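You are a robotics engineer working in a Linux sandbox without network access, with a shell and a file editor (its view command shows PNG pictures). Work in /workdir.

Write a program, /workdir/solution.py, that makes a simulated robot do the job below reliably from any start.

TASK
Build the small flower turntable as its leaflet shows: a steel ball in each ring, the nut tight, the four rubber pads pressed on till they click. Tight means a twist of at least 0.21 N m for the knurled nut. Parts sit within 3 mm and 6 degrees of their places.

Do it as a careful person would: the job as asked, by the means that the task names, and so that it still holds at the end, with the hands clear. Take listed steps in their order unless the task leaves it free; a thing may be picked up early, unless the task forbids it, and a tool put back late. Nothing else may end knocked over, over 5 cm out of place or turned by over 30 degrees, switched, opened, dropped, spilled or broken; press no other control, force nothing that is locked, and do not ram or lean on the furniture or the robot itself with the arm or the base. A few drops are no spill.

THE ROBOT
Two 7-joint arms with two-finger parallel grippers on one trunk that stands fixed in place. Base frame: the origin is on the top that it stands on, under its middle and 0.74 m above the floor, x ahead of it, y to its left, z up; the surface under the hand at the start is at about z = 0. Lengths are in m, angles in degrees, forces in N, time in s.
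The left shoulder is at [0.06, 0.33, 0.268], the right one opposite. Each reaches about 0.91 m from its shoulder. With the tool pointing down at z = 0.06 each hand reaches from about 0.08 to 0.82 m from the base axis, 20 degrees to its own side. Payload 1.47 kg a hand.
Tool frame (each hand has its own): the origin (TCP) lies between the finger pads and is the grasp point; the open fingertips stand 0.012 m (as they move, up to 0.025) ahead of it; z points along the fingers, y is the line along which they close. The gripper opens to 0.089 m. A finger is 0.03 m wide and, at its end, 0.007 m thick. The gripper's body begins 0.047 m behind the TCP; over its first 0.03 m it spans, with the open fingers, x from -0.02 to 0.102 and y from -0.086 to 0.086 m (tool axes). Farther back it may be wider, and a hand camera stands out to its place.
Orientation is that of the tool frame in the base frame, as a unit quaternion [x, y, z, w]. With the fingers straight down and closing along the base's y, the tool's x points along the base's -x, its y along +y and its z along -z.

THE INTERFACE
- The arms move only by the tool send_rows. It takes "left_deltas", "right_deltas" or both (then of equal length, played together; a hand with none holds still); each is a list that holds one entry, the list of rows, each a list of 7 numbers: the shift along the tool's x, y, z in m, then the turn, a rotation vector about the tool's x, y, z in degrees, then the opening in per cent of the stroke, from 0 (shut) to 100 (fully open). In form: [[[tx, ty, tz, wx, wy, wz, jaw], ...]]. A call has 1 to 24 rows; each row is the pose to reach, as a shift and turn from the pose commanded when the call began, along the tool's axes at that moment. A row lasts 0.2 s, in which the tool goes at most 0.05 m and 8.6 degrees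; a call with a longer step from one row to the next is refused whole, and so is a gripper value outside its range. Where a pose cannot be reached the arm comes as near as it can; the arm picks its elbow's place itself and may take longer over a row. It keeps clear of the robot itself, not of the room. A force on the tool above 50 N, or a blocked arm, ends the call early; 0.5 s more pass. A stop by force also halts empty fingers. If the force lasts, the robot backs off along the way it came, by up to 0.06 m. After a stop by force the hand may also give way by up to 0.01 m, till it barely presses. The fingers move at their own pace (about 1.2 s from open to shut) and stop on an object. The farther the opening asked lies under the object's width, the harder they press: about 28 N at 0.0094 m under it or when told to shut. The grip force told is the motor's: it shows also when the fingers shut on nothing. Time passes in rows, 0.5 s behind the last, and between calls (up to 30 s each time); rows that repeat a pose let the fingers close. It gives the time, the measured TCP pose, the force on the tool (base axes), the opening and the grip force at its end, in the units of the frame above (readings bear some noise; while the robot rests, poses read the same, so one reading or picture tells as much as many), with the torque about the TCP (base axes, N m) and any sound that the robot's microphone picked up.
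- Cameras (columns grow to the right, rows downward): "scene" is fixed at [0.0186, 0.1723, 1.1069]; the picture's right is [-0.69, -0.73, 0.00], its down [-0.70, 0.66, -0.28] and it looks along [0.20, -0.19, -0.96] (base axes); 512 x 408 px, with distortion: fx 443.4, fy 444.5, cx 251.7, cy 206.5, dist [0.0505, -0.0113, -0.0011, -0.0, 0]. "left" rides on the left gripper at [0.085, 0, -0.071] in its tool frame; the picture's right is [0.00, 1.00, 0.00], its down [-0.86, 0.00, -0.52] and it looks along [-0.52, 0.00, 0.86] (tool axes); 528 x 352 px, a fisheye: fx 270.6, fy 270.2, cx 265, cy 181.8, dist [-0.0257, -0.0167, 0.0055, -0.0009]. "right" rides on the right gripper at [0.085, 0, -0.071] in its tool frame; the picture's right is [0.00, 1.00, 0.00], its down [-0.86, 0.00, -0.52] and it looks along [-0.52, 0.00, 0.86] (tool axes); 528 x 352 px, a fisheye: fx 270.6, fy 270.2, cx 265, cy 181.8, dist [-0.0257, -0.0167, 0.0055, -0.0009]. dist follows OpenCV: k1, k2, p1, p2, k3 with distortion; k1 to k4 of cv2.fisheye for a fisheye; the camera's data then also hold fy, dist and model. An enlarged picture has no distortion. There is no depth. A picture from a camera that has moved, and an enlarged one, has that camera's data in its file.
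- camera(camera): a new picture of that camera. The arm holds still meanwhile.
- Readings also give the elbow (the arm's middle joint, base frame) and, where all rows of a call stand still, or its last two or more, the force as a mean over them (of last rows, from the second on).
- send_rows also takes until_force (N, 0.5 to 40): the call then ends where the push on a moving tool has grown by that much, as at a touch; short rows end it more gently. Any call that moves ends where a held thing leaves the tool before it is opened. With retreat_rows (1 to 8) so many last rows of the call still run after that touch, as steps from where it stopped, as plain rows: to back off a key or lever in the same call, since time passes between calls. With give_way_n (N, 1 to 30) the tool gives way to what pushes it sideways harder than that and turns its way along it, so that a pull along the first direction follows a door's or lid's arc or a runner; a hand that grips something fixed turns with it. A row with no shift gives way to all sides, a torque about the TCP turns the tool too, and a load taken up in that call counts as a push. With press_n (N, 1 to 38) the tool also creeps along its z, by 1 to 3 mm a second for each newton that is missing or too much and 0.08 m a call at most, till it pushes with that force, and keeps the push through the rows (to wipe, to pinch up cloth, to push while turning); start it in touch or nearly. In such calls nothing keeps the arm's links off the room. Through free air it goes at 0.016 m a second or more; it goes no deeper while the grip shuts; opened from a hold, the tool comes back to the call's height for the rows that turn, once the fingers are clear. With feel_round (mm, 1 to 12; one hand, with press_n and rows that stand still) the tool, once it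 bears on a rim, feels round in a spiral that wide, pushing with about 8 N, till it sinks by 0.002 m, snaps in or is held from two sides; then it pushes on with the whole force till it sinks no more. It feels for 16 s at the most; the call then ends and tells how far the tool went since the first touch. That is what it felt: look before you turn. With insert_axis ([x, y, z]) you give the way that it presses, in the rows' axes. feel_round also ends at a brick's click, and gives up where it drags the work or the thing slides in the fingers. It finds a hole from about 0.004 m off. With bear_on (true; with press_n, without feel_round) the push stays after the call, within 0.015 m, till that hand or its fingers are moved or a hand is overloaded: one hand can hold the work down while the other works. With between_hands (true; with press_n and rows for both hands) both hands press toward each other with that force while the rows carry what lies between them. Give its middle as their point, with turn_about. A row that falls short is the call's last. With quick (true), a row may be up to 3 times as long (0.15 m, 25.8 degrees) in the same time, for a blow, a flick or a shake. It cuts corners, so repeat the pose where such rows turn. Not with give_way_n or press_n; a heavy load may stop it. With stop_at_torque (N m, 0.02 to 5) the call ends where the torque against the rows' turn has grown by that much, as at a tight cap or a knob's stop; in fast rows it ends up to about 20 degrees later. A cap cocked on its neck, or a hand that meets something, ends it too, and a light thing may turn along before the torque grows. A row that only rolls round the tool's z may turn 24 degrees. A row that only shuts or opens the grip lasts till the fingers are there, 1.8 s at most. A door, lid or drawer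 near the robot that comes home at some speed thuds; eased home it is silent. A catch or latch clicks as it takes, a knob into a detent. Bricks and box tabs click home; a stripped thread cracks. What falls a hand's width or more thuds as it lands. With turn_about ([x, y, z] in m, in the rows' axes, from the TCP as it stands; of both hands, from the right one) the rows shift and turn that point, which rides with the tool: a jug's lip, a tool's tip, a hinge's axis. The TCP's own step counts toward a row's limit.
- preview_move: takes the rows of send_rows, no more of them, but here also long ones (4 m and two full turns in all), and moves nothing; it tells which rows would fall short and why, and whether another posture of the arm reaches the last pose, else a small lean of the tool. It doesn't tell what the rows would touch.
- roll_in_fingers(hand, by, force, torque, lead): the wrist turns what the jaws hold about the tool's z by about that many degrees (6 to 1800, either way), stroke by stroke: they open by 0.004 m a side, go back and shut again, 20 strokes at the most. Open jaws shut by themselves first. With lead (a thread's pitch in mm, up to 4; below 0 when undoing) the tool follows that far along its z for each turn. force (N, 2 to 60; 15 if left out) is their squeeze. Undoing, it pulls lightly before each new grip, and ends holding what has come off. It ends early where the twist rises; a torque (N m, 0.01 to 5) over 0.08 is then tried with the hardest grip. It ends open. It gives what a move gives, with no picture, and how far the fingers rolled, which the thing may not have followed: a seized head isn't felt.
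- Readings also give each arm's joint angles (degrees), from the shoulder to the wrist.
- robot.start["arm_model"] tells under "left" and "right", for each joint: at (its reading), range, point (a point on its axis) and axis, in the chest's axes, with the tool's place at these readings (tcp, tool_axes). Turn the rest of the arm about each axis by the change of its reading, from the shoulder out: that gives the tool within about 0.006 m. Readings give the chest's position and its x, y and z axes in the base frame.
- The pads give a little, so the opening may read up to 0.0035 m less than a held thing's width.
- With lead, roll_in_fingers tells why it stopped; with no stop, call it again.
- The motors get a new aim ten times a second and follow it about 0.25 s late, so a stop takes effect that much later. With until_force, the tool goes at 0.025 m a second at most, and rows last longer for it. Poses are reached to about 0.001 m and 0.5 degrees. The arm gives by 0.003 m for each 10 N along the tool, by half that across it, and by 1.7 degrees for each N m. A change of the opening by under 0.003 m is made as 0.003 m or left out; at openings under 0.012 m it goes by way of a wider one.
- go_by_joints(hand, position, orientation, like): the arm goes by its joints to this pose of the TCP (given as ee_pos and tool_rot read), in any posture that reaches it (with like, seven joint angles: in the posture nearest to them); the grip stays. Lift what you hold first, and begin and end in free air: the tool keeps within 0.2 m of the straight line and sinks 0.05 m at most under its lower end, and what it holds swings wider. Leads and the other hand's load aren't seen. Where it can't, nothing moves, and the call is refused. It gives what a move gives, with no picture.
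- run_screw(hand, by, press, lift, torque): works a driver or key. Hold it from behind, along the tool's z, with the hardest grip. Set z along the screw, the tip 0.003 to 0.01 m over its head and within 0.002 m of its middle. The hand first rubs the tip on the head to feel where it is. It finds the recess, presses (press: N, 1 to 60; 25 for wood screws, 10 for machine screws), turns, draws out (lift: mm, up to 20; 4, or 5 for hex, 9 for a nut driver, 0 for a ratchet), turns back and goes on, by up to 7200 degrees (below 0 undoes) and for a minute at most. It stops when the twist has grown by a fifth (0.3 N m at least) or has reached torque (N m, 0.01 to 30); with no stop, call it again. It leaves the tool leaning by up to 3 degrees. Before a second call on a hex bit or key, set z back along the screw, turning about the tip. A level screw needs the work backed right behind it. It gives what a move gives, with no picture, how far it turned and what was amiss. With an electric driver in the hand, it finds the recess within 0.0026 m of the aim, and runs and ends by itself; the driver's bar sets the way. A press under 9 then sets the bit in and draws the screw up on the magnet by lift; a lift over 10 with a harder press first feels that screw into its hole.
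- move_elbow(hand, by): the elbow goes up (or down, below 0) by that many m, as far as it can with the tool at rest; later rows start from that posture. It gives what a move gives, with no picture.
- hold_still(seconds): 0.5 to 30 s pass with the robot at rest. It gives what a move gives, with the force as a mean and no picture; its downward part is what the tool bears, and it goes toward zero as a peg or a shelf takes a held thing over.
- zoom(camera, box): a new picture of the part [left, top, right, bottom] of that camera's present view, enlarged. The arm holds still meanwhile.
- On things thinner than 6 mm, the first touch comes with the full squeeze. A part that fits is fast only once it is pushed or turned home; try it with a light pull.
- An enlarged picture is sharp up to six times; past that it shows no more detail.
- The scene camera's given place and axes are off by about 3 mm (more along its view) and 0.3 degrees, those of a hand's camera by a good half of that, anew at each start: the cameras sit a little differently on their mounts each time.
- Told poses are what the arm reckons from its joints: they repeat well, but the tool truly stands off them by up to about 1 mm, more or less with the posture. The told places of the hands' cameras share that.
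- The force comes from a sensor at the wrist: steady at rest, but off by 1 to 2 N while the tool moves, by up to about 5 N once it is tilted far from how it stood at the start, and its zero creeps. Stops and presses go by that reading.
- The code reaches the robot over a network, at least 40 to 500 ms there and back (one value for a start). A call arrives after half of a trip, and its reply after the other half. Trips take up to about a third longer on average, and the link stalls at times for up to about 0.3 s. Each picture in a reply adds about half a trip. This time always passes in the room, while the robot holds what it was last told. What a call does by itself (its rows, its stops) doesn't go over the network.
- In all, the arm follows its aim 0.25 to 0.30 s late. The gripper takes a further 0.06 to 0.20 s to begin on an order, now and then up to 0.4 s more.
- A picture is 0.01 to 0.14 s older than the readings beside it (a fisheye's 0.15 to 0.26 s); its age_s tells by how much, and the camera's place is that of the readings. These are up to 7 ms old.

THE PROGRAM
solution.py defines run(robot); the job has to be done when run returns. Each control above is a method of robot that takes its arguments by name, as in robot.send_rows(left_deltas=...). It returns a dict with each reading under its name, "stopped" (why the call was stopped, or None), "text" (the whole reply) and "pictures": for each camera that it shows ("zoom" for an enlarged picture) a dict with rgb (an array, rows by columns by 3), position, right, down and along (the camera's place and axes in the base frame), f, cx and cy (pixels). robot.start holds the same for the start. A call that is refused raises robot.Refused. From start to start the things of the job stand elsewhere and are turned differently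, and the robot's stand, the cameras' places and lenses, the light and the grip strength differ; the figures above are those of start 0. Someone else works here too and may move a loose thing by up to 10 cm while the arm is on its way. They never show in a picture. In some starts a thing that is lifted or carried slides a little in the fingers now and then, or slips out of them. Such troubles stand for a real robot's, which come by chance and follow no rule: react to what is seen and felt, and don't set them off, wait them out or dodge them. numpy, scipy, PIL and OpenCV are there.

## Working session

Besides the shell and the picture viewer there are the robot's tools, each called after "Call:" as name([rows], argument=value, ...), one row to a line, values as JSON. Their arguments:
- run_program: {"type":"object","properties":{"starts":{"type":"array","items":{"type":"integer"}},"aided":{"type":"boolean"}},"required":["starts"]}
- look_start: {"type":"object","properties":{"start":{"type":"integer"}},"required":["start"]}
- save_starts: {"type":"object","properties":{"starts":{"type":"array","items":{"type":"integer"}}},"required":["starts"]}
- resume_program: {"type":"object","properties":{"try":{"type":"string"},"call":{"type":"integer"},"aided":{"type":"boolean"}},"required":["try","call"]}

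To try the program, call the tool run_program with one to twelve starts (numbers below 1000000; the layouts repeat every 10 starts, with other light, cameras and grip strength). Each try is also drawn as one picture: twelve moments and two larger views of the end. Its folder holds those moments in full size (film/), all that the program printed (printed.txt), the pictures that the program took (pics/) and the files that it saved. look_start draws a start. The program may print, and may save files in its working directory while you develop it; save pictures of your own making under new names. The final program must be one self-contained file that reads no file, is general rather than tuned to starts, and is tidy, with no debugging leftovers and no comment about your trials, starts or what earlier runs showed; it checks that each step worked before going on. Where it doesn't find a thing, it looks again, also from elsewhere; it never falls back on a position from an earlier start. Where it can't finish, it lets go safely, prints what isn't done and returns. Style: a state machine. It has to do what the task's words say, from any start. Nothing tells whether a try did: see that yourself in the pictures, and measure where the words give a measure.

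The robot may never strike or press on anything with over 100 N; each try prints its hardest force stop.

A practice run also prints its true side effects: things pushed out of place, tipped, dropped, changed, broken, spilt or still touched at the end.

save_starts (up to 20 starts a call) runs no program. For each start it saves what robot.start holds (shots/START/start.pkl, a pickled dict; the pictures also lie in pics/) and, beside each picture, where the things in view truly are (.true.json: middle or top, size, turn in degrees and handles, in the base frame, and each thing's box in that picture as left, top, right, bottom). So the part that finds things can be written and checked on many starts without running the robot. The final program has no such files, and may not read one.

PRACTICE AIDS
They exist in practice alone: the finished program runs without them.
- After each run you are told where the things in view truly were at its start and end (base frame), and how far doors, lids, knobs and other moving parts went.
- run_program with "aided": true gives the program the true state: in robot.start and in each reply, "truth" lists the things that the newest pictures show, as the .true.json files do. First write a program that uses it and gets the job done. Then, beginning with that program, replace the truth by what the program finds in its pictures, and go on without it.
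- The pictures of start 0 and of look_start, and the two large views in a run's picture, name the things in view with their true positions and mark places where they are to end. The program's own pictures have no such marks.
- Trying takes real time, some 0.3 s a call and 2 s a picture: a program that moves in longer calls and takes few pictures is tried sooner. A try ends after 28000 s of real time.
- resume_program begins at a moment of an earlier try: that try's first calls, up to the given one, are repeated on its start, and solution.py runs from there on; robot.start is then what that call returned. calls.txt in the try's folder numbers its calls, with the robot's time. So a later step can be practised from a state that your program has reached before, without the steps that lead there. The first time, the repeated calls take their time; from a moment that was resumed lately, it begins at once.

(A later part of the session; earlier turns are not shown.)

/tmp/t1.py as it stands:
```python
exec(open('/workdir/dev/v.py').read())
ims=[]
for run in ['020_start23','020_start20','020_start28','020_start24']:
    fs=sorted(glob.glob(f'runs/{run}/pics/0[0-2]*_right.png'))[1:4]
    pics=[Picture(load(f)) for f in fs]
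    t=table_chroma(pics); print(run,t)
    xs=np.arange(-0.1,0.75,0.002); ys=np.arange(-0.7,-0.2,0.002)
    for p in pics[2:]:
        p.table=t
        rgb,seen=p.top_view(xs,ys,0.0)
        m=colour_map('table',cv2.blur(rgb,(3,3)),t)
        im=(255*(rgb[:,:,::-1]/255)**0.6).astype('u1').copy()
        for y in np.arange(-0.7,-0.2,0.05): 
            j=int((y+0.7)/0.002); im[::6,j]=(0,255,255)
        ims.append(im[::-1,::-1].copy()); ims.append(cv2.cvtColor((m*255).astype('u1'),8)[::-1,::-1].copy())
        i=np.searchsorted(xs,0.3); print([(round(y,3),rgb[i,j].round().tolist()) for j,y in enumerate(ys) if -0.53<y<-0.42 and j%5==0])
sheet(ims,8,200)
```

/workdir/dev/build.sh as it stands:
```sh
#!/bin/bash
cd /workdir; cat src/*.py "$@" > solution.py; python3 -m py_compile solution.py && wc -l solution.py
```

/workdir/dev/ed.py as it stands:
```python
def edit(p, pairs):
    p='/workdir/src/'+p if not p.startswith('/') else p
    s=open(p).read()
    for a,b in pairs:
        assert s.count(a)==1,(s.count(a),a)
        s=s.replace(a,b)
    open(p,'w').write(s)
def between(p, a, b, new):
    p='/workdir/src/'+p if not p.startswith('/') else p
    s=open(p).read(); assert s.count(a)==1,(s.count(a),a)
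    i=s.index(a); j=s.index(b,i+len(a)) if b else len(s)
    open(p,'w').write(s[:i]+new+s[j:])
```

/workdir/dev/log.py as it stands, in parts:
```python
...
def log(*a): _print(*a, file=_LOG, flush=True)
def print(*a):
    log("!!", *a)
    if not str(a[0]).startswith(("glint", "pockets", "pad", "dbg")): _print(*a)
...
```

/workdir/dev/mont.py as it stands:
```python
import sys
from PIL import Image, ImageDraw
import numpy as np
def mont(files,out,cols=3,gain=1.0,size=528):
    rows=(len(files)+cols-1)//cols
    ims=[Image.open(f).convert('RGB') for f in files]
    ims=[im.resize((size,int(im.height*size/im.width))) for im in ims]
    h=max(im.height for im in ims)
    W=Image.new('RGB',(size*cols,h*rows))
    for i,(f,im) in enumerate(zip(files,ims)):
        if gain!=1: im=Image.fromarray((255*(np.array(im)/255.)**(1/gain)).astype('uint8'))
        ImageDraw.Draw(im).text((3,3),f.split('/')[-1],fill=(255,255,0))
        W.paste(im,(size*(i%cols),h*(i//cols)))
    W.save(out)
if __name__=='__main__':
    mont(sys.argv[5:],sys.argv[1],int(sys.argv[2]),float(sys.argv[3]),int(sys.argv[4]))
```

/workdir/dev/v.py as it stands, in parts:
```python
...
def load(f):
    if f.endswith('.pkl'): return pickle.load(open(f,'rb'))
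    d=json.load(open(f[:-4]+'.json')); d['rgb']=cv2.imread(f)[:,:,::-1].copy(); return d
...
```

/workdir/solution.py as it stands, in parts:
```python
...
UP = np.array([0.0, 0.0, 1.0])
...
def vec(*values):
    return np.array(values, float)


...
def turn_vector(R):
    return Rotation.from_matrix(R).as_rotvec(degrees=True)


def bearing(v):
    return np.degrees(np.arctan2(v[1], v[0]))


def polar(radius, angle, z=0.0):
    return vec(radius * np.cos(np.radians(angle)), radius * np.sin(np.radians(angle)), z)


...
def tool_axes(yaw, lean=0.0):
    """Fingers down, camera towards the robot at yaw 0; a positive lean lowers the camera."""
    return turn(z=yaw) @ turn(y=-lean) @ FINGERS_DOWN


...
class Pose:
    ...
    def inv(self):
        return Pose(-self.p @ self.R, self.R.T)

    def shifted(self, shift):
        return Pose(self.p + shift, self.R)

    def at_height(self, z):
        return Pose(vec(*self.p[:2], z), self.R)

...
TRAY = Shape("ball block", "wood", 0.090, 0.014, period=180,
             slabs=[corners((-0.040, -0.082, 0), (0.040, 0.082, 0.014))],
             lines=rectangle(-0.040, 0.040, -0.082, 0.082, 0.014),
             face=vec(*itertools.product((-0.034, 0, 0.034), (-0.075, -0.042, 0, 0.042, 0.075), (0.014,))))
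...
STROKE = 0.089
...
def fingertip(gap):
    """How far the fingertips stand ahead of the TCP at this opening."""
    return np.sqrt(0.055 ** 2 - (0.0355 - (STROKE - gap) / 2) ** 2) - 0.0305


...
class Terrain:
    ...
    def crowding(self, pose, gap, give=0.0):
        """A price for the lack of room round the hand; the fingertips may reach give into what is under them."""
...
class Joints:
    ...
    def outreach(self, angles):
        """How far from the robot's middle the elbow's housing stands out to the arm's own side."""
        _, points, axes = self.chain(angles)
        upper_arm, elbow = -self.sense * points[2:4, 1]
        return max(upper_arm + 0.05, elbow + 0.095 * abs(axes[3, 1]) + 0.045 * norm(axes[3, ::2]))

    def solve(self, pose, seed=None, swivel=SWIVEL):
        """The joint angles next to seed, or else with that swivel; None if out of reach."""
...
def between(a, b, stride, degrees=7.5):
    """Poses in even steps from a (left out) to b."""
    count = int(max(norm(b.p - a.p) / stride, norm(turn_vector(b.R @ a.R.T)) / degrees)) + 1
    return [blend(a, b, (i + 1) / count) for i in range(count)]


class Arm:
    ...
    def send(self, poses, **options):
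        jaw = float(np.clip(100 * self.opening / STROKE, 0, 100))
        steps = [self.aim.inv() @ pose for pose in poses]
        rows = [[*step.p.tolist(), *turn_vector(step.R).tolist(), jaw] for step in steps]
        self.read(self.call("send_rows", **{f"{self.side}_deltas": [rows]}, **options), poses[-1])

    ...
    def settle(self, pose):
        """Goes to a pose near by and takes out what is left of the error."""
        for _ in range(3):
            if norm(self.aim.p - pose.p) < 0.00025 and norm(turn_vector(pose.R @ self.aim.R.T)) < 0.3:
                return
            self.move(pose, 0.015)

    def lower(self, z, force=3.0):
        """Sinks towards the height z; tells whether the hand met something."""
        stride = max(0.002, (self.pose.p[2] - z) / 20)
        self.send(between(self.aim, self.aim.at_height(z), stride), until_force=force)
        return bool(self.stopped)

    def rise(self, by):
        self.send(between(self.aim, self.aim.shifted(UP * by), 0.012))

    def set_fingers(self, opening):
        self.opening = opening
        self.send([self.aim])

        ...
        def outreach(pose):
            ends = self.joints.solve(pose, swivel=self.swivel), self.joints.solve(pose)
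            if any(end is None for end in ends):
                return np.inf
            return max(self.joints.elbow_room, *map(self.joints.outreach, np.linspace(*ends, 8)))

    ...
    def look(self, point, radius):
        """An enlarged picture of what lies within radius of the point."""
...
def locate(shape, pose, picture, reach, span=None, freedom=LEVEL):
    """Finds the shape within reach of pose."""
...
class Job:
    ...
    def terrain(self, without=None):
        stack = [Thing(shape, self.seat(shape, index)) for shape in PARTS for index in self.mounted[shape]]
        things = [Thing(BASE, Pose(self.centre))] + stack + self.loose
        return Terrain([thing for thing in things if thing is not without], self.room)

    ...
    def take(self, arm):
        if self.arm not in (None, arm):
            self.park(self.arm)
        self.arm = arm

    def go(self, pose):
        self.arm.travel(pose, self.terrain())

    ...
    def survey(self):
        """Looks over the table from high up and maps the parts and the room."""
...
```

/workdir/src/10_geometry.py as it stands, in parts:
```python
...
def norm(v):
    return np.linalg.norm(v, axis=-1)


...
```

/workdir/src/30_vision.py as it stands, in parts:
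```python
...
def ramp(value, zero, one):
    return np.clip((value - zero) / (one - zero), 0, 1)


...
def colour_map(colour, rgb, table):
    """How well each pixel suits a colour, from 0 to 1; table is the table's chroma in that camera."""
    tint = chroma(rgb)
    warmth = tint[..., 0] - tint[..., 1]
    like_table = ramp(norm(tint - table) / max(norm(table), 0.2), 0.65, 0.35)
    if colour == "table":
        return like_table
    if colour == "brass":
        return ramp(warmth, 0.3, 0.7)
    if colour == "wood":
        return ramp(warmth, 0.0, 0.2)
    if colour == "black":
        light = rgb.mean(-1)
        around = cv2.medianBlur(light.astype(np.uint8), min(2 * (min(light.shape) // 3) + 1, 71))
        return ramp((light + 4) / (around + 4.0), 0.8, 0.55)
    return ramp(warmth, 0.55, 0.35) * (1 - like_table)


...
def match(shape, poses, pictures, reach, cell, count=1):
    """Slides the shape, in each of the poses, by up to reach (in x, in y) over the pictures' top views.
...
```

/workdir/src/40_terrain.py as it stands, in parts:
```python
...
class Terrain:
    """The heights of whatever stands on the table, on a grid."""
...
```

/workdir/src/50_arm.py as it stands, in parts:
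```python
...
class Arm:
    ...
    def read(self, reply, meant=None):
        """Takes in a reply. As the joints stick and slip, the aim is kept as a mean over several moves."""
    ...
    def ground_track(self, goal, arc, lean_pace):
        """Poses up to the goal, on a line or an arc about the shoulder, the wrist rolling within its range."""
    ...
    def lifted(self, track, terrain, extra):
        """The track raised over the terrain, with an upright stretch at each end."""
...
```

View /tmp/m.png

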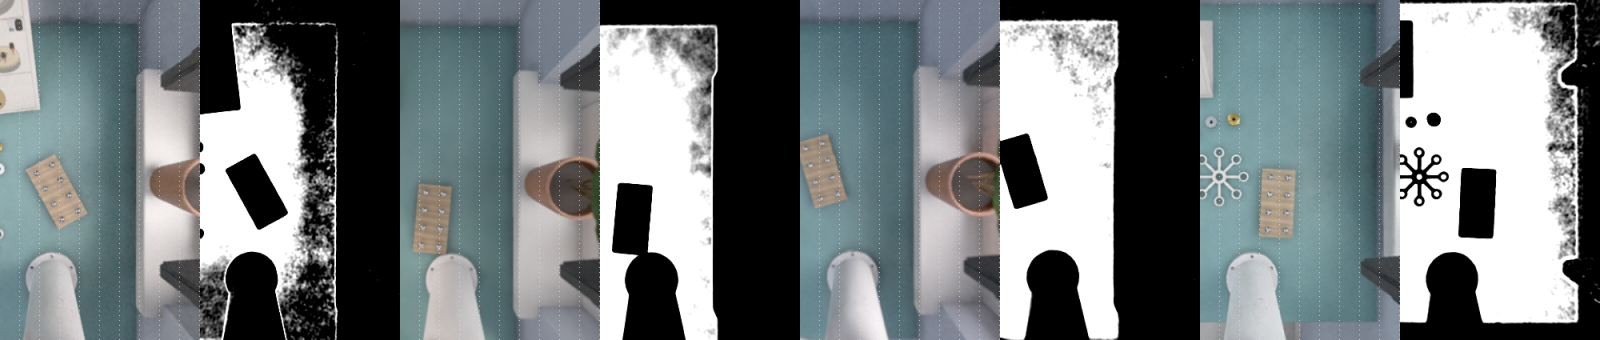

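```bash
cd /workdir; cat > /tmp/e.py <<'E'
exec(open('/workdir/dev/ed.py').read())
edit('src/30_vision.py',[("""    like_table = ramp(norm(tint - table) / max(norm(table), 0.2), 0.65, 0.35)
""","""    in_shade = np.clip(tint @ table / max(table @ table, 0.04), 1, 2)[..., None] * table
    like_table = ramp(norm(tint - in_shade) / max(norm(table), 0.2), 0.65, 0.35)
""")])
E
python3 /tmp/e.py; sed -i '/print(\[(round/d; s/ *i=np.searchsorted.*//' /tmp/t1.py; python3 /tmp/t1.py; grep -n '!!' runs/020_start20/log.txt | grep -v dbg | head -20; n=$(grep -n '!!' runs/020_start20/log.txt | head -1 | cut -d: -f1); sed -n "$((n-22)),$((n+8))p" runs/020_start20/log.txt | cut -c1-260
```

```text
020_start23 [-0.2537  0.0143]
020_start20 [-0.3132  0.0169]
020_start28 [-0.3439  0.0649]
020_start24 [-0.3436  0.0334]
348:!! APPROACH: the left arm didn't get through: stopped in row 24 (left hand): the arm was blocked (arm near the other arm); the commanded pose is now the measured one.
366:!! APPROACH: the left arm didn't get through: out of reach.
383:!! APPROACH: the left arm didn't get through: out of reach.
465:!! APPROACH: the right arm finds no way.
499:!! APPROACH: the left arm didn't get through: stopped in row 24 (left hand): the arm was blocked (arm near the other arm); the commanded pose is now the measured one.
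517:!! APPROACH: the left arm didn't get through: out of reach.
600:!! APPROACH: the right arm finds no way.
634:!! APPROACH: the left arm didn't get through: stopped in row 23 (left hand): the arm was blocked (arm near the other arm); the commanded pose is now the measured one.
652:!! APPROACH: the left arm didn't get through: out of reach.
656:!! Not done: ball (2 to go), disc (1 to go), washer (1 to go), nut (1 to go), pad (4 to go), tightening the nut, pressing the pads home.
    glint 0.85 at [198.32 134.33  21.54]
    glint 0.82 at [204.24  88.79  21.54]
    glint 0.77 at [240.62  60.77  21.54]
    glint 0.76 at [286.16  66.69  21.54]
    glint 0.76 at [314.18 103.07  21.54]
== approach ball t=380.1
   385.0 r send_ n=17  p=[ 330.2 -220.4  400.3] gap=24.3 F=[0.1, 0.8, 0.4] sw=-1 q4,7=[119, -74] out=0.443  
   386.3 r go_by n=0  p=[ 299.8 -330.   519.3] gap=24.3 F=[0.2, 0.4, 0.4] sw=-21 q4,7=[95, -96] out=0.398  
== inspect ball t=386.3
   390.4 l send_ n=16  p=[255.5 118.9 161.2] gap=88.8 F=[0.1, -1.1, -0.8] sw=-28 q4,7=[156, -110] out=0.423  
    fit#54 base score 0.77 at [258.4  118.37   1.13] moved [ 0.15 -0.33  0.25] yaw -0.0 tilt 0.0
    fit#55 cage score 0.79 at [257.88 119.45  20.88] moved [1.48 1.08 0.  ] yaw 30.0 tilt 0.0
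    glint 0.11 at [310.36 148.37  20.88]
    glint 0.65 at [273.92 176.32  20.88]
    glint 0.02 at [228.39 170.32  20.88]
    glint 0.80 at [200.44 133.89  20.88]
    glint 0.80 at [206.44  88.36  20.88]
    glint 0.76 at [242.87  60.41  20.88]
    glint 0.79 at [288.4   66.41  20.88]
    glint 0.74 at [316.35 102.84  20.88]
== approach ball t=390.4
   396.4 l send_ n=24  p=[ 150.  -237.3  326.2] gap=28.0 F=[-1.1, -1.0, -2.1] sw=-168 q4,7=[65, 55] out=0.203 stopped in row 24 (left hand): the arm was blocked (arm near the other arm); the commanded 
!! APPROACH: the left arm didn't get through: stopped in row 24 (left hand): the arm was blocked (arm near the other arm); the commanded pose is now the measured one.
== recover ball t=396.4
== calibrate ball t=396.4
== inspect ball t=396.4
   399.4 l go_by n=0  p=[ 150.1 -236.8  325.9] gap=28.0 F=[-0.3, -0.1, -0.7] sw=-24 q4,7=[69, 91] out=0.279  
   403.5 l send_ n=17  p=[259.  118.3 161.1] gap=28.0 F=[0.2, -1.0, -0.9] sw=-39 q4,7=[156, 51] out=0.404  
    fit#56 base score 0.75 at [257.86 118.62   0.93] moved [-0.54  0.26  0.05] yaw -0.0 tilt 0.0
    fit#57 cage score 0.81 at [257.66 119.85  20.89] moved [-0.2  -0.78  0.01] yaw 30.0 tilt 0.0
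    glint 0.03 at [309.84 148.58  20.88]Traceback (most recent call last):
  File "/tmp/e.py", line 2, in <module>
    edit('src/30_vision.py',[("""    like_table = ramp(norm(tint - table) / max(norm(table), 0.2), 0.65, 0.35)
    ~~~~^^^^^^^^^^^^^^^^^^^^^^^^^^^^^^^^^^^^^^^^^^^^^^^^^^^^^^^^^^^^^^^^^^^^^^^^^^^^^^^^^^^^^^^^^^^^^^^^^^^^^^
    ""","""    in_shade = np.clip(tint @ table / max(table @ table, 0.04), 1, 2)[..., None] * table
    ^^^^^^^^^^^^^^^^^^^^^^^^^^^^^^^^^^^^^^^^^^^^^^^^^^^^^^^^^^^^^^^^^^^^^^^^^^^^^^^^^^^^^^^^^^^^^^^
        like_table = ramp(norm(tint - in_shade) / max(norm(table), 0.2), 0.65, 0.35)
        ^^^^^^^^^^^^^^^^^^^^^^^^^^^^^^^^^^^^^^^^^^^^^^^^^^^^^^^^^^^^^^^^^^^^^^^^^^^^
    """)])
    ^^^^^^
  File "<string>", line 3, in edit
FileNotFoundError: [Errno 2] No such file or directory: '/workdir/src/src/30_vision.py'
```

View /tmp/m.png

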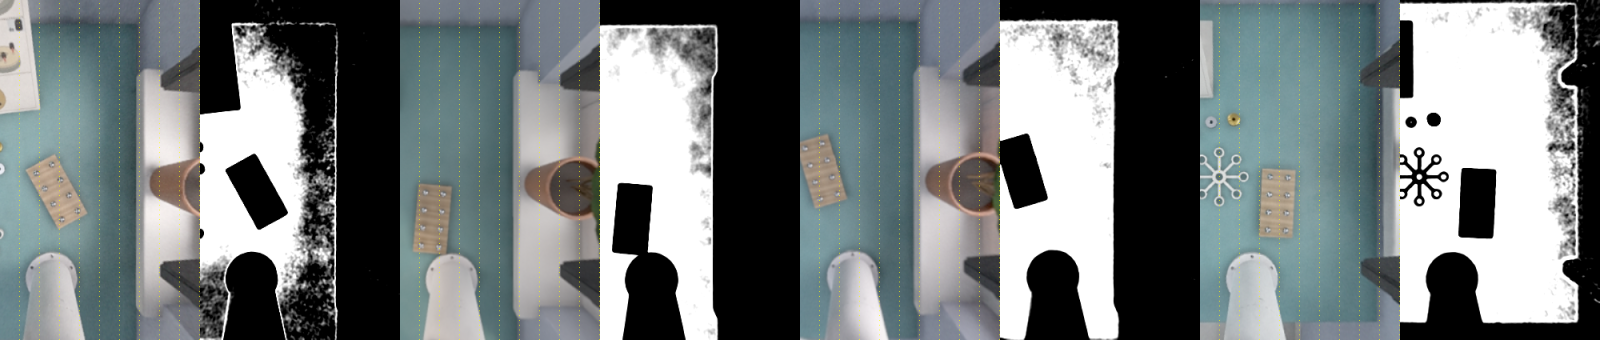

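```bash
cd /workdir; sed -i "s#'src/30#'30#" /tmp/e.py; python3 /tmp/e.py; python3 /tmp/t1.py >/dev/null; cat > /tmp/x1.py <<'E'

def run(robot):
    job = Job(robot); job.survey()
    right, left = job.arms
    def preview(arm, poses):
        steps = [arm.aim.inv() @ pose for pose in poses]
        rows = [[*s.p.tolist(), *turn_vector(s.R).tolist(), 31] for s in steps]
        return robot.preview_move(**{f"{arm.side}_deltas": [rows]})
    shown = False
    for arm in (left, right):
        job.take(arm); arm.opening = 0.028
        for ball in (vec(0.149,-0.256,0.019), vec(0.146,-0.298,0.019)):
            az = bearing(ball - vec(0.06,-0.33,0))
            job.go(Pose(ball + polar(0.1, az, 0.12), tool_axes(az + 180, 10)))
            log("at", arm.angles)
            for dy in (-40, -20, 0, 20, 40):
                for lean in (6, 12, 18, 24, 30):
                    R = tool_axes(az + 180 + dy, lean)
                    grip = Pose(ball - R @ vec(0.008, 0, fingertip(0.016) - 0.004), R)
                    r = preview(arm, [grip.shifted(UP*0.06), grip])
                    if not shown: log(r); shown = True
                    q = arm.joints.solve(grip)
                    log(arm.side, ball*1000, dy, lean, job.terrain().crowding(grip, 0.028, 0.02), None if q is None else round(arm.joints.outreach(q),3), r["text"][:230].replace("\n"," "))
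E
dev/build.sh dev/log.py; cat /tmp/x1.py >> solution.py
```

```text
1471 solution.py
```

Call:
run_program(starts=[20])

```text
start 20: the program ran to its end; ended at 101 s after 131 calls; force stops 0; side effects: none; picture: runs/021_start20/film.png
truly, at the start (base frame, m): green spindle base middle [0.258, 0.118, 0.035], turned -81.0 degrees; brass bush middle [0.428, 0.004, 0.015], turned -106.0 degrees; ball cage middle [0.259, -0.103, 0.005], turned -79.0 degrees; steel ball middle [0.149, -0.256, 0.019], turned -95.0 degrees; steel ball middle [0.191, -0.26, 0.019], turned -95.0 degrees; steel ball middle [0.233, -0.263, 0.019], turned -95.0 degrees; steel ball middle [0.275, -0.267, 0.019], turned -95.0 degrees; steel ball middle [0.146, -0.298, 0.019], turned -95.0 degrees; steel ball middle [0.188, -0.302, 0.019], turned -95.0 degrees; steel ball middle [0.229, -0.305, 0.019], turned -95.0 degrees; steel ball middle [0.271, -0.309, 0.019], turned -95.0 degrees; plywood disc middle [0.265, 0.382, 0.012], turned -100.0 degrees; thick washer middle [0.422, -0.065, 0.004], turned -100.0 degrees; knurled nut middle [0.429, -0.149, 0.006], turned -58.0 degrees; rubber pad middle [0.402, 0.201, 0.013], turned -77.0 degrees; rubber pad middle [0.446, 0.329, 0.013], turned -95.0 degrees
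truly, at the end (base frame, m): green spindle base middle [0.258, 0.118, 0.035], turned -81.0 degrees; brass bush middle [0.428, 0.004, 0.015], turned -106.0 degrees; ball cage middle [0.259, -0.103, 0.005], turned -79.0 degrees; steel ball middle [0.149, -0.256, 0.019], turned -95.0 degrees; steel ball middle [0.191, -0.26, 0.019], turned -95.0 degrees; steel ball middle [0.233, -0.263, 0.019], turned -95.0 degrees; steel ball middle [0.275, -0.267, 0.019], turned -95.0 degrees; steel ball middle [0.146, -0.298, 0.019], turned -95.0 degrees; steel ball middle [0.188, -0.302, 0.019], turned -95.0 degrees; steel ball middle [0.229, -0.305, 0.019], turned -95.0 degrees; steel ball middle [0.271, -0.309, 0.019], turned -95.0 degrees; plywood disc middle [0.265, 0.382, 0.012], turned -100.0 degrees; thick washer middle [0.422, -0.065, 0.004], turned -100.0 degrees; knurled nut middle [0.429, -0.149, 0.006], turned -58.0 degrees; rubber pad middle [0.402, 0.201, 0.013], turned -77.0 degrees; rubber pad middle [0.446, 0.329, 0.013], turned -95.0 degrees
```

View /tmp/m.png

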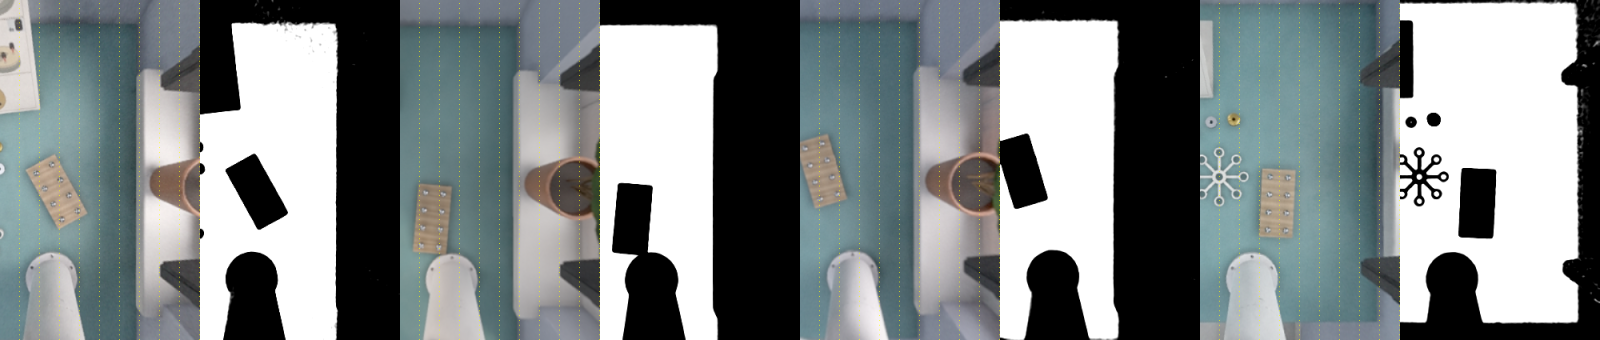

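```bash
cd /workdir; grep -E "^\{" runs/021_start20/log.txt | cut -c1-900; grep -E "^(left|right|at) " runs/021_start20/log.txt | cut -c1-200 | awk 'NR<=14'; grep -E "^(left|right|at) " runs/021_start20/log.txt | sed -E 's/\[ *[0-9.]+ +-([0-9]+)\. +19\.\]/\1/' | cut -c1-75 | awk '{printf "%s | ", $0} NR%3==0{print ""}' | head -5
```

```text
{'stopped': None, 'text': 'left hand would fall short: row 1, 2 (row 1: the arm would meet the other arm; short by 0.038 m and 14.0 degrees; no clear posture reaches the last pose from here; it does with the tool turned by [-15.0, 0.0, 2.0] degrees about the base axes)', 'left hand would fall short': 'row 1, 2 (row 1: the arm would meet the other arm; short by 0.038 m and 14.0 degrees; no clear posture reaches the last pose from here; it does with the tool turned by [-15.0, 0.0, 2.0] degrees about the base axes)', 'pictures': {}}
at [-49.  -53.7  98.  105.5  65.6  77.6  70.6]
left [ 149. -256.   19.] -40 6 inf 0.238 left hand would fall short: row 1, 2 (row 1: the arm would meet the other arm; short by 0.038 m and 14.0 degrees; no clear posture reaches the last pose from h
left [ 149. -256.   19.] -40 12 inf 0.241 left hand would fall short: row 1, 2 (row 1: the arm would meet the other arm; short by 0.022 m and 8.0 degrees; another posture of the arm reaches the last p
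left [ 149. -256.   19.] -40 18 inf 0.243 every row is in reach
left [ 149. -256.   19.] -40 24 inf 0.244 every row is in reach
left [ 149. -256.   19.] -40 30 4 0.244 every row is in reach
left [ 149. -256.   19.] -20 6 inf 0.242 left hand would fall short: row 1, 2 (row 1: the arm would meet the other arm; short by 0.043 m and 8.0 degrees; no clear posture reaches the last pose from he
left [ 149. -256.   19.] -20 12 12 0.25 left hand would fall short: row 1, 2 (row 1: the arm would meet the other arm; short by 0.028 m and 5.0 degrees; another posture of the arm reaches the last pos
left [ 149. -256.   19.] -20 18 2 0.258 every row is in reach
left [ 149. -256.   19.] -20 24 2 0.263 every row is in reach
left [ 149. -256.   19.] -20 30 2 0.267 every row is in reach
left [ 149. -256.   19.] 0 6 inf 0.244 left hand would fall short: row 1, 2 (row 1: the arm would meet the other arm; short by 0.042 m and 1.0 degrees; no clear posture reaches the last pose from here
left [ 149. -256.   19.] 0 12 2 0.257 left hand would fall short: row 1, 2 (row 1: the arm would meet the other arm; short by 0.035 m and 1.0 degrees; another posture of the arm reaches the last pose)
left [ 149. -256.   19.] 0 18 1 0.267 left hand would fall short: row 1 (row 1: the arm would meet the other arm; short by 0.006 m and 0.0 degrees; another posture of the arm reaches the last pose)
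at [-49.  -53.7  98.  105.5  65.6  77.6  70.6] | left 256 -40 6 inf 0.238 left hand would fall short: row 1, 2 (row 1: the a | left 256 -40 12 inf 0.241 left hand would fall short: row 1, 2 (row 1: the  | 
left 256 -40 18 inf 0.243 every row is in reach | left 256 -40 24 inf 0.244 every row is in reach | left 256 -40 30 4 0.244 every row is in reach | 
left 256 -20 6 inf 0.242 left hand would fall short: row 1, 2 (row 1: the a | left 256 -20 12 12 0.25 left hand would fall short: row 1, 2 (row 1: the ar | left 256 -20 18 2 0.258 every row is in reach | 
left 256 -20 24 2 0.263 every row is in reach | left 256 -20 30 2 0.267 every row is in reach | left 256 0 6 inf 0.244 left hand would fall short: row 1, 2 (row 1: the arm | 
left 256 0 12 2 0.257 left hand would fall short: row 1, 2 (row 1: the arm  | left 256 0 18 1 0.267 left hand would fall short: row 1 (row 1: the arm wou | left 256 0 24 1 0.275 every row is in reach | 
```

```bash
cd /workdir; python3 - <<'E'
import re
row=''
for l in open('runs/021_start20/log.txt'):
    if l.startswith('at '): print(l.strip())
    m=re.match(r'(left|right) \[ *\S+ +(\S+) +\S+\] (\S+) (\S+) (\S+) (\S+) (.*)',l)
    if m:
        t=m[7]; s='OK' if 'every row' in t else re.sub(r'.*?row ([\d, ]+) \(row \d: (.*?); short by (\S+) m.*',r'\1:\2 \3',t).replace('the arm would meet the other arm','other').replace('the arm would meet','')[:30]
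        if m[4]=='6': row=f'{m[1]} {m[2]} dy={m[3]}: '
        row+=f'[{m[4]} c{m[5]} o{m[6]} {s}] '
        if m[4]=='30': print(row)
E
grep -E " [lr] (send|go_by)" runs/021_start20/log.txt | tail -8 | cut -c1-150
```

```text
at [-49.  -53.7  98.  105.5  65.6  77.6  70.6]
left -256. dy=-40: [6 cinf o0.238 1, 2:other 0.038] [12 cinf o0.241 1, 2:other 0.022] [18 cinf o0.243 OK] [24 cinf o0.244 OK] [30 c4 o0.244 OK] 
left -256. dy=-20: [6 cinf o0.242 1, 2:other 0.043] [12 c12 o0.25 1, 2:other 0.028] [18 c2 o0.258 OK] [24 c2 o0.263 OK] [30 c2 o0.267 OK] 
left -256. dy=0: [6 cinf o0.244 1, 2:other 0.042] [12 c2 o0.257 1, 2:other 0.035] [18 c1 o0.267 1:other 0.006] [24 c1 o0.275 OK] [30 c1 o0.281 OK] 
left -256. dy=20: [6 cinf oNone 1, 2:other 0.036] [12 c12 oNone 1, 2:other 0.025] [18 c2 o0.272 OK] [24 c2 o0.281 OK] [30 c2 o0.287 OK] 
left -256. dy=40: [6 cinf oNone 1, 2:other 0.032] [12 cinf oNone 1, 2:other 0.03] [18 cinf oNone 1, 2:other 0.014] [24 c12 oNone OK] [30 c4 oNone OK] 
at [ 37.6  41.9  44.2  85.1 -20.   63.  103.2]
left -298. dy=-40: [6 cinf o0.2 1, 2:other 0.035] [12 cinf o0.195 1, 2:other 0.025] [18 cinf o0.189 1, 2: the robot's body 0.023] [24 cinf o0.18 1, 2: the robot's body 0.022] [30 cinf o0.167 1, 2: the robot's body 0.02] 
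left -298. dy=-20: [6 cinf o0.205 1, 2:other 0.034] [12 cinf o0.209 1, 2:other 0.022] [18 cinf o0.211 1, 2: the robot's body 0.021] [24 cinf o0.212 1, 2: the robot's body 0.019] [30 cinf o0.212 1, 2: the robot's body 0.018] 
left -298. dy=0: [6 cinf o0.21 1, 2:other 0.038] [12 cinf o0.22 1, 2:other 0.025] [18 cinf o0.229 1, 2: the robot's body 0.017] [24 cinf o0.236 1, 2: the robot's body 0.015] [30 cinf o0.242 1, 2: the robot's body 0.013] 
left -298. dy=20: [6 cinf o0.213 1, 2:other 0.034] [12 cinf o0.228 1, 2:other 0.023] [18 cinf o0.241 1, 2: the robot's body 0.02] [24 cinf o0.251 1, 2: the robot's body 0.018] [30 cinf o0.258 1, 2: the robot's body 0.016] 
left -298. dy=40: [6 cinf oNone 1, 2:other 0.028] [12 cinf oNone 1, 2:other 0.023] [18 cinf oNone 1, 2: the robot's body 0.023] [24 cinf o0.257 1, 2: the robot's body 0.021] [30 cinf o0.265 1, 2: the robot's body 0.019] 
at [-22.8 -69.1  57.4 159.5  45.6  88.2 -44.4]
right -256. dy=-40: [6 cinf oNone 1, 2:joint 2, 4 at its end (1 ] [12 cinf oNone 2:joint 2, 4 at its end (1 is ] [18 cinf oNone OK] [24 cinf oNone OK] [30 c4 o0.413 OK] 
right -256. dy=-20: [6 cinf oNone 1, 2: the robot's body 0.008] [12 c12 oNone 2:joint 2, 4 at its end (1 is ] [18 c2 oNone OK] [24 c2 o0.42 OK] [30 c2 o0.414 OK] 
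right -256. dy=0: [6 cinf oNone 1, 2: the robot's body 0.005] [12 c2 oNone OK] [18 c1 oNone OK] [24 c1 o0.423 OK] [30 c1 o0.412 OK] 
right -256. dy=20: [6 cinf oNone 1, 2: the robot's body 0.008] [12 c12 oNone 2:joint 2, 4 at its end (1 is ] [18 c2 oNone OK] [24 c2 o0.432 OK] [30 c2 o0.414 OK] 
right -256. dy=40: [6 cinf oNone 2:joint 2, 4 at its end (1 is ] [12 cinf oNone 2:joint 2, 4 at its end (1 is ] [18 cinf oNone OK] [24 c12 oNone OK] [30 c4 o0.436 OK] 
at [ -2.7 -48.8  23.7 166.9  17.2  70.6 -15.7]
right -298. dy=-40: [6 cinf oNone 1, 2: the robot's body 0.042] [12 cinf oNone 1, 2: the robot's body 0.028] [18 cinf oNone 1, 2: the robot's body 0.022] [24 cinf oNone 1, 2: the robot's body 0.019] [30 cinf oNone 1, 2: the robot's body 0.018] 
right -298. dy=-20: [6 cinf oNone 1, 2: the robot's body 0.042] [12 cinf oNone 1, 2: the robot's body 0.025] [18 cinf oNone 1, 2: the robot's body 0.02] [24 cinf oNone 1, 2: the robot's body 0.018] [30 cinf o0.407 1, 2: the robot's body 0.016] 
right -298. dy=0: [6 cinf oNone 1, 2: the robot's body 0.041] [12 cinf oNone 1, 2: the robot's body 0.025] [18 cinf oNone 1, 2: the robot's body 0.014] [24 cinf oNone 1, 2: the robot's body 0.013] [30 cinf o0.413 1, 2: the robot's body 0.012] 
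right -298. dy=20: [6 cinf oNone 1, 2: the robot's body 0.042] [12 cinf oNone 1, 2: the robot's body 0.026] [18 cinf oNone 1, 2: the robot's body 0.017] [24 cinf oNone 1, 2: the robot's body 0.016] [30 cinf o0.418 1, 2: the robot's body 0.014] 
right -298. dy=40: [6 cinf oNone 1, 2: the robot's body 0.027] [12 cinf oNone 1, 2: the robot's body 0.022] [18 cinf oNone 1, 2: the robot's body 0.021] [24 cinf oNone 1, 2: the robot's body 0.019] [30 cinf oNone 1, 2: the robot's body 0.018] 
    59.8 l send_ n=3  p=[ 226.1 -191.2  138.3] gap=28.0 F=[-0.1, 0.4, -0.6] sw=-147 q4,7=[106, 71] out=0.202  
    67.5 l go_by n=0  p=[ 226.  -191.3  137.5] gap=28.0 F=[0.3, 0.0, -0.3] sw=-21 q4,7=[110, 118] out=0.324  
    69.2 l send_ n=5  p=[ 240.  -262.6  139.9] gap=28.0 F=[-0.2, 0.3, -0.4] sw=-7 q4,7=[85, 103] out=0.261  
    79.6 l send_ n=23  p=[330.8 220.2 400.4] gap=28.0 F=[0.1, 0.1, -0.5] sw=-216 q4,7=[115, -22] out=0.623  
    83.2 l go_by n=0  p=[299.6 330.6 520.2] gap=28.0 F=[0.1, -0.1, -0.8] sw=-21 q4,7=[95, -97] out=0.397  
    87.0 r send_ n=15  p=[ 225.3 -193.2  138.7] gap=27.5 F=[0.0, 0.3, 0.0] sw=-80 q4,7=[160, -44] out=0.281  
    93.6 r go_by n=0  p=[ 225.  -193.8  138.6] gap=27.5 F=[0.0, 0.1, 0.3] sw=-24 q4,7=[163, -20] out=0.429  
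    95.5 r send_ n=5  p=[ 239.8 -263.3  139.1] gap=27.5 F=[0.2, 0.6, 0.4] sw=-26 q4,7=[167, -16] out=0.405  
```

```bash
cd /workdir; for r in runs/020_start2[0348] runs/019_start25; do python3 - $r <<'E'
import re,sys
for s in 'rl':
    v=[(int(m[1]),float(m[2])) for m in re.finditer(r' %s (?:send_|go_by|roll_).* sw=(-?\d+) .* out=(\S+)'%s,open(sys.argv[1]+'/log.txt').read())]
    print(sys.argv[1],s,'sw',min(a for a,b in v),max(a for a,b in v),'out max',max(b for a,b in v[3:]))
E
done; sed -n 28,31p runs/021_start20/calls.txt | cut -c1-400
cat > /tmp/t2.py <<'E'
exec(open('/workdir/dev/v.py').read())
st=load('/workdir/shots/0/start.pkl')
class R: start=st
for side,sense in (('left',-1),('right',1)):
    arm=Arm(R,side); J=arm.joints
    park=Pose(vec(0.30, -0.33 * sense, 0.52), tool_axes(-90 * sense))
    arm.angles=J.solve(park); arm.pose=arm.aim=park; arm.opening=0.028
    ball=vec(0.149,-0.256,0.019); az=bearing(ball-vec(0.06,-0.33,0))
    goal=Pose(ball + polar(0.1, az, 0.12), tool_axes(az + 180, 10))
    path=arm.lifted(arm.ground_track(goal,0,1),Terrain([]),0); q=arm.angles
    for i,p in enumerate(path):
        q=J.solve(p,q)
        if q is None: print('none'); break
        if i%12==0 or i==len(path)-1: print(side,p.p,q.round(),round(J.outreach(q),3))
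E
python3 /tmp/t2.py
```

```text
runs/020_start20 r sw -90 138 out max 0.444
runs/020_start20 l sw -206 70 out max 0.621
runs/020_start23 r sw -180 63 out max 0.426
runs/020_start23 l sw -69 17 out max 0.43
runs/020_start24 r sw -48 46 out max 0.517
runs/020_start24 l sw -56 16 out max 0.431
runs/020_start28 r sw -61 85 out max 0.468
runs/020_start28 l sw -198 77 out max 0.53
28 60.6 s preview_move
29 60.8 s preview_move
30 61.0 s preview_move
31 61.2 s preview_move
left [0.3  0.33 0.52] [-17. -32.   8.  95.   5. 117. -98.] 0.392
left [0.2888 0.2509 0.4521] [-19. -42.  19. 112.  12. 109. -79.] 0.365
left [0.2753 0.156  0.3562] [-22. -51.  36. 125.  24. 100. -55.] 0.333
left [0.2618 0.0611 0.2603] [-27. -55.  56. 130.  41.  94. -27.] 0.287
left [ 0.2483 -0.0339  0.1644] [-37. -60.  77. 126.  59.  89.   4.] 0.228
left [ 0.2349 -0.1288  0.139 ] [-45. -64.  86. 113.  71.  90.  41.] 0.195
left [ 0.2259 -0.1921  0.139 ] [-48. -67.  89. 104.  77.  90.  67.] 0.178
right [ 0.3  -0.33  0.52] [-17. -32.   8.  95.   5. 117. -98.] 0.392
right [ 0.2824 -0.2972  0.4862] [-20. -40.  14. 105.   7. 114. -83.] 0.37
right [ 0.2612 -0.2577  0.4312] [-24. -49.  22. 117.  12. 111. -68.] 0.341
right [ 0.24   -0.2183  0.3762] [-27. -57.  30. 126.  19. 111. -53.] 0.314
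right [ 0.2259 -0.1921  0.3013] [-27. -64.  37. 137.  27. 107. -43.] 0.294
right [ 0.2259 -0.1921  0.1867] [-23. -69.  49. 154.  38.  94. -44.] 0.29
right [ 0.2259 -0.1921  0.139 ] [-22. -68.  57. 160.  45.  87. -44.] 0.286Traceback (most recent call last):
  File "<stdin>", line 4, in <module>
ValueError: min() iterable argument is empty
```

```bash
cd /workdir; python3 - <<'E'
import json,glob
for s in (0,3,4):
    for f in glob.glob(f'shots/{s}/pics/*.true.json'):
        for t in json.load(open(f))['things']:
            if 'block' in t['name'] or 'tray' in t['name']: print(s,f[-20:],t)
print({t['name'] for f in glob.glob('shots/*/pics/*.true.json') for t in json.load(open(f))['things']})
E
cat dev/ed.py; ls runs/020_start20/f0*ballb* | head -3; python3 dev/mont.py /tmp/m.png 2 1.3 600 $(ls runs/020_start20/f0*ballb* | sed -n '1p;6p')
```

```text
{'rubber pad', 'thick washer', 'knurled nut', 'brass bush', 'plywood disc', 'steel ball', 'ball cage', 'green spindle base'}
def edit(p, pairs):
    p='/workdir/src/'+p if not p.startswith('/') else p
    s=open(p).read()
    for a,b in pairs:
        assert s.count(a)==1,(s.count(a),a)
        s=s.replace(a,b)
    open(p,'w').write(s)
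def between(p, a, b, new):
    p='/workdir/src/'+p if not p.startswith('/') else p
    s=open(p).read(); assert s.count(a)==1,(s.count(a),a)
    i=s.index(a); j=s.index(b,i+len(a)) if b else len(s)
    open(p,'w').write(s[:i]+new+s[j:])
runs/020_start20/f024_ballb.jpg
runs/020_start20/f029_ballb.jpg
runs/020_start20/f034_ballb.jpg
```

View /tmp/m.png

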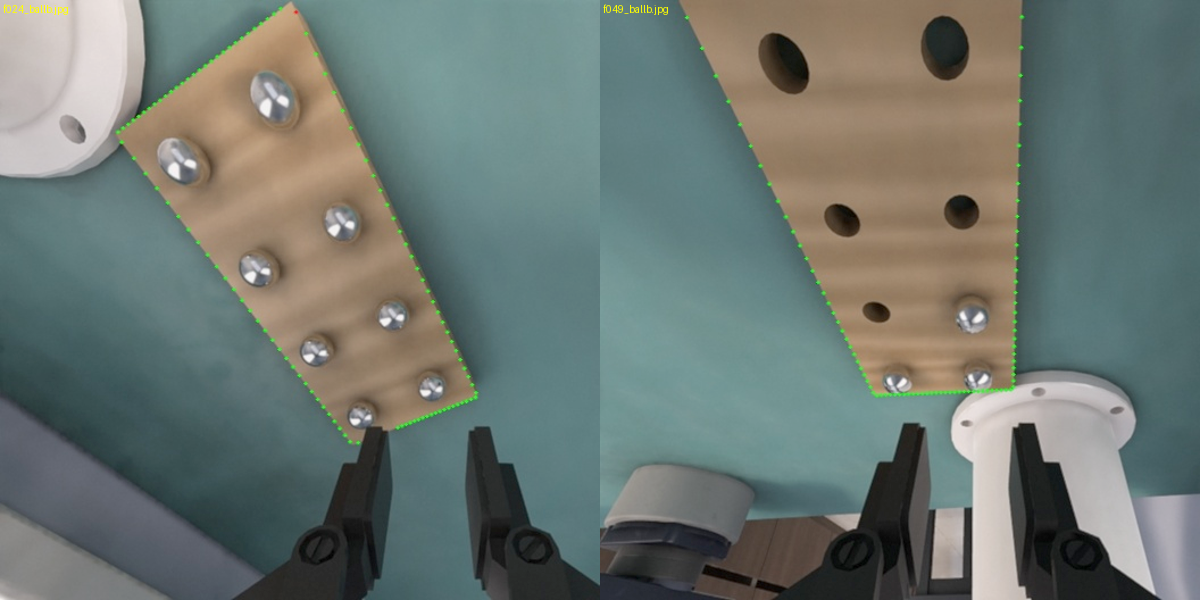

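```bash
cd /workdir; cat > /tmp/x1.py <<'E'

def run(robot):
    job = Job(robot); job.survey()
    arm = job.arms[0]; job.take(arm)
    tray = next(t for t in job.loose if t.shape is TRAY)
    long = tray.pose.R[:, 1] * np.sign(tray.pose.R[0, 1])
    R = tool_axes(bearing(long) + 180, 0)
    grip = Pose(tray.pose.p + long * 0.06 + UP * (0.003 + fingertip(0.08)), R)
    job.go(grip.shifted(UP * 0.08))
    pic = arm.look(tray.pose.p, 0.11)
    tray.pose = locate(TRAY, tray.pose, pic, 0.01, 24).pose
    long = tray.pose.R[:, 1] * np.sign(tray.pose.R[0, 1])
    grip = Pose(tray.pose.at_height(0).p + long * 0.06 + UP * (0.003 + fingertip(0.08)), tool_axes(bearing(long) + 180, 0))
    arm.settle(grip.shifted(UP * 0.02))
    arm.lower(grip.p[2])
    arm.set_fingers(0.07)
    arm.send(between(arm.aim, arm.aim.shifted(long * 0.035), 0.003), until_force=6)
    arm.set_fingers(STROKE)
    arm.rise(0.08)
    pic = arm.look(tray.pose.p, 0.11)
    log(tray.pose.p, locate(TRAY, tray.pose, pic, 0.05, 24).pose.p)
E
dev/build.sh dev/log.py; cat /tmp/x1.py >> solution.py
```

```text
1471 solution.py
```

Call:
run_program(starts=[20])

```text
start 20: the program ran to its end; ended at 72 s after 34 calls; force stops 0; side effects: none; picture: runs/022_start20/film.png
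truly, at the start (base frame, m): green spindle base middle [0.258, 0.118, 0.035], turned -81.0 degrees; brass bush middle [0.428, 0.004, 0.015], turned -106.0 degrees; ball cage middle [0.259, -0.103, 0.005], turned -79.0 degrees; steel ball middle [0.149, -0.256, 0.019], turned -95.0 degrees; steel ball middle [0.191, -0.26, 0.019], turned -95.0 degrees; steel ball middle [0.233, -0.263, 0.019], turned -95.0 degrees; steel ball middle [0.275, -0.267, 0.019], turned -95.0 degrees; steel ball middle [0.146, -0.298, 0.019], turned -95.0 degrees; steel ball middle [0.188, -0.302, 0.019], turned -95.0 degrees; steel ball middle [0.229, -0.305, 0.019], turned -95.0 degrees; steel ball middle [0.271, -0.309, 0.019], turned -95.0 degrees; plywood disc middle [0.265, 0.382, 0.012], turned -100.0 degrees; thick washer middle [0.422, -0.065, 0.004], turned -100.0 degrees; knurled nut middle [0.429, -0.149, 0.006], turned -58.0 degrees; rubber pad middle [0.402, 0.201, 0.013], turned -77.0 degrees; rubber pad middle [0.446, 0.329, 0.013], turned -95.0 degrees
truly, at the end (base frame, m): green spindle base middle [0.258, 0.118, 0.035], turned -81.0 degrees; brass bush middle [0.428, 0.004, 0.015], turned -106.0 degrees; ball cage middle [0.259, -0.103, 0.005], turned -79.0 degrees; steel ball middle [0.161, -0.256, 0.019], turned -95.0 degrees; steel ball middle [0.203, -0.26, 0.019], turned -95.0 degrees; steel ball middle [0.244, -0.263, 0.019], turned -95.0 degrees; steel ball middle [0.286, -0.267, 0.019], turned -95.0 degrees; steel ball middle [0.157, -0.298, 0.019], turned -95.0 degrees; steel ball middle [0.199, -0.302, 0.019], turned -95.0 degrees; steel ball middle [0.241, -0.305, 0.019], turned -95.0 degrees; steel ball middle [0.283, -0.309, 0.019], turned -95.0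 degrees; plywood disc middle [0.265, 0.382, 0.012], turned -100.0 degrees; thick washer middle [0.422, -0.065, 0.004], turned -100.0 degrees; knurled nut middle [0.429, -0.149, 0.006], turned -58.0 degrees; rubber pad middle [0.402, 0.201, 0.013], turned -77.0 degrees; rubber pad middle [0.446, 0.329, 0.013], turned -95.0 degrees
```

```bash
cd /workdir; tail -12 runs/022_start20/log.txt | cut -c1-200
```

```text
    58.3 r send_ n=1  p=[ 264.  -286.6   97.9] gap=88.8 F=[-0.1, 0.4, 0.1] sw=-54 q4,7=[175, -9] out=0.341  
    fit#1 ball block score 0.97 at [ 208.35 -282.27   -0.38] moved [ 0.35 -0.27 -0.38] yaw 84.9 tilt 0.0
    60.7 r send_ n=5  p=[ 268.1 -287.    37.2] gap=88.8 F=[0.0, 0.5, 0.3] sw=-39 q4,7=[179, -2] out=0.393  
    61.6 r send_ n=1  p=[ 268.  -287.    37.4] gap=88.8 F=[-0.1, 0.5, -0.1] sw=-35 q4,7=[179, 0] out=0.398  
    62.6 r send_ n=1  p=[ 267.9 -287.    37.4] gap=88.8 F=[0.3, 0.3, 0.0] sw=-34 q4,7=[180, -1] out=0.399  
    65.3 r send_ n=10 {'until_force': 3.0} p=[ 268.6 -287.6   17.8] gap=88.8 F=[0.5, 0.3, -0.1] sw=-31 q4,7=[180, 0] out=0.407  
    66.6 r send_ n=1  p=[ 268.6 -287.6   17.9] gap=80.3 F=[0.6, 0.3, 0.3] sw=-31 q4,7=[180, 1] out=0.407  
    68.5 r send_ n=12 {'until_force': 6} p=[ 279.7 -288.3   17.6] gap=80.0 F=[-1.6, -0.4, 2.6] sw=-34 q4,7=[178, 1] out=0.405 stopped in row 6 (right hand): TOUCH; the commanded pose now lies on the r
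    69.6 r send_ n=1  p=[ 279.  -288.7   17.7] gap=88.8 F=[0.4, 0.1, 0.1] sw=-34 q4,7=[178, 1] out=0.405  
    71.7 r send_ n=7  p=[ 279.2 -288.8   98.4] gap=88.8 F=[0.1, 0.2, 0.3] sw=-28 q4,7=[174, 1] out=0.396  
    fit#2 ball block score 0.96 at [ 220.37 -282.03   -0.28] moved [0.01 0.24 0.1 ] yaw 84.9 tilt 0.0
[ 0.21 -0.28 -0.  ] [ 0.22 -0.28 -0.  ]
```

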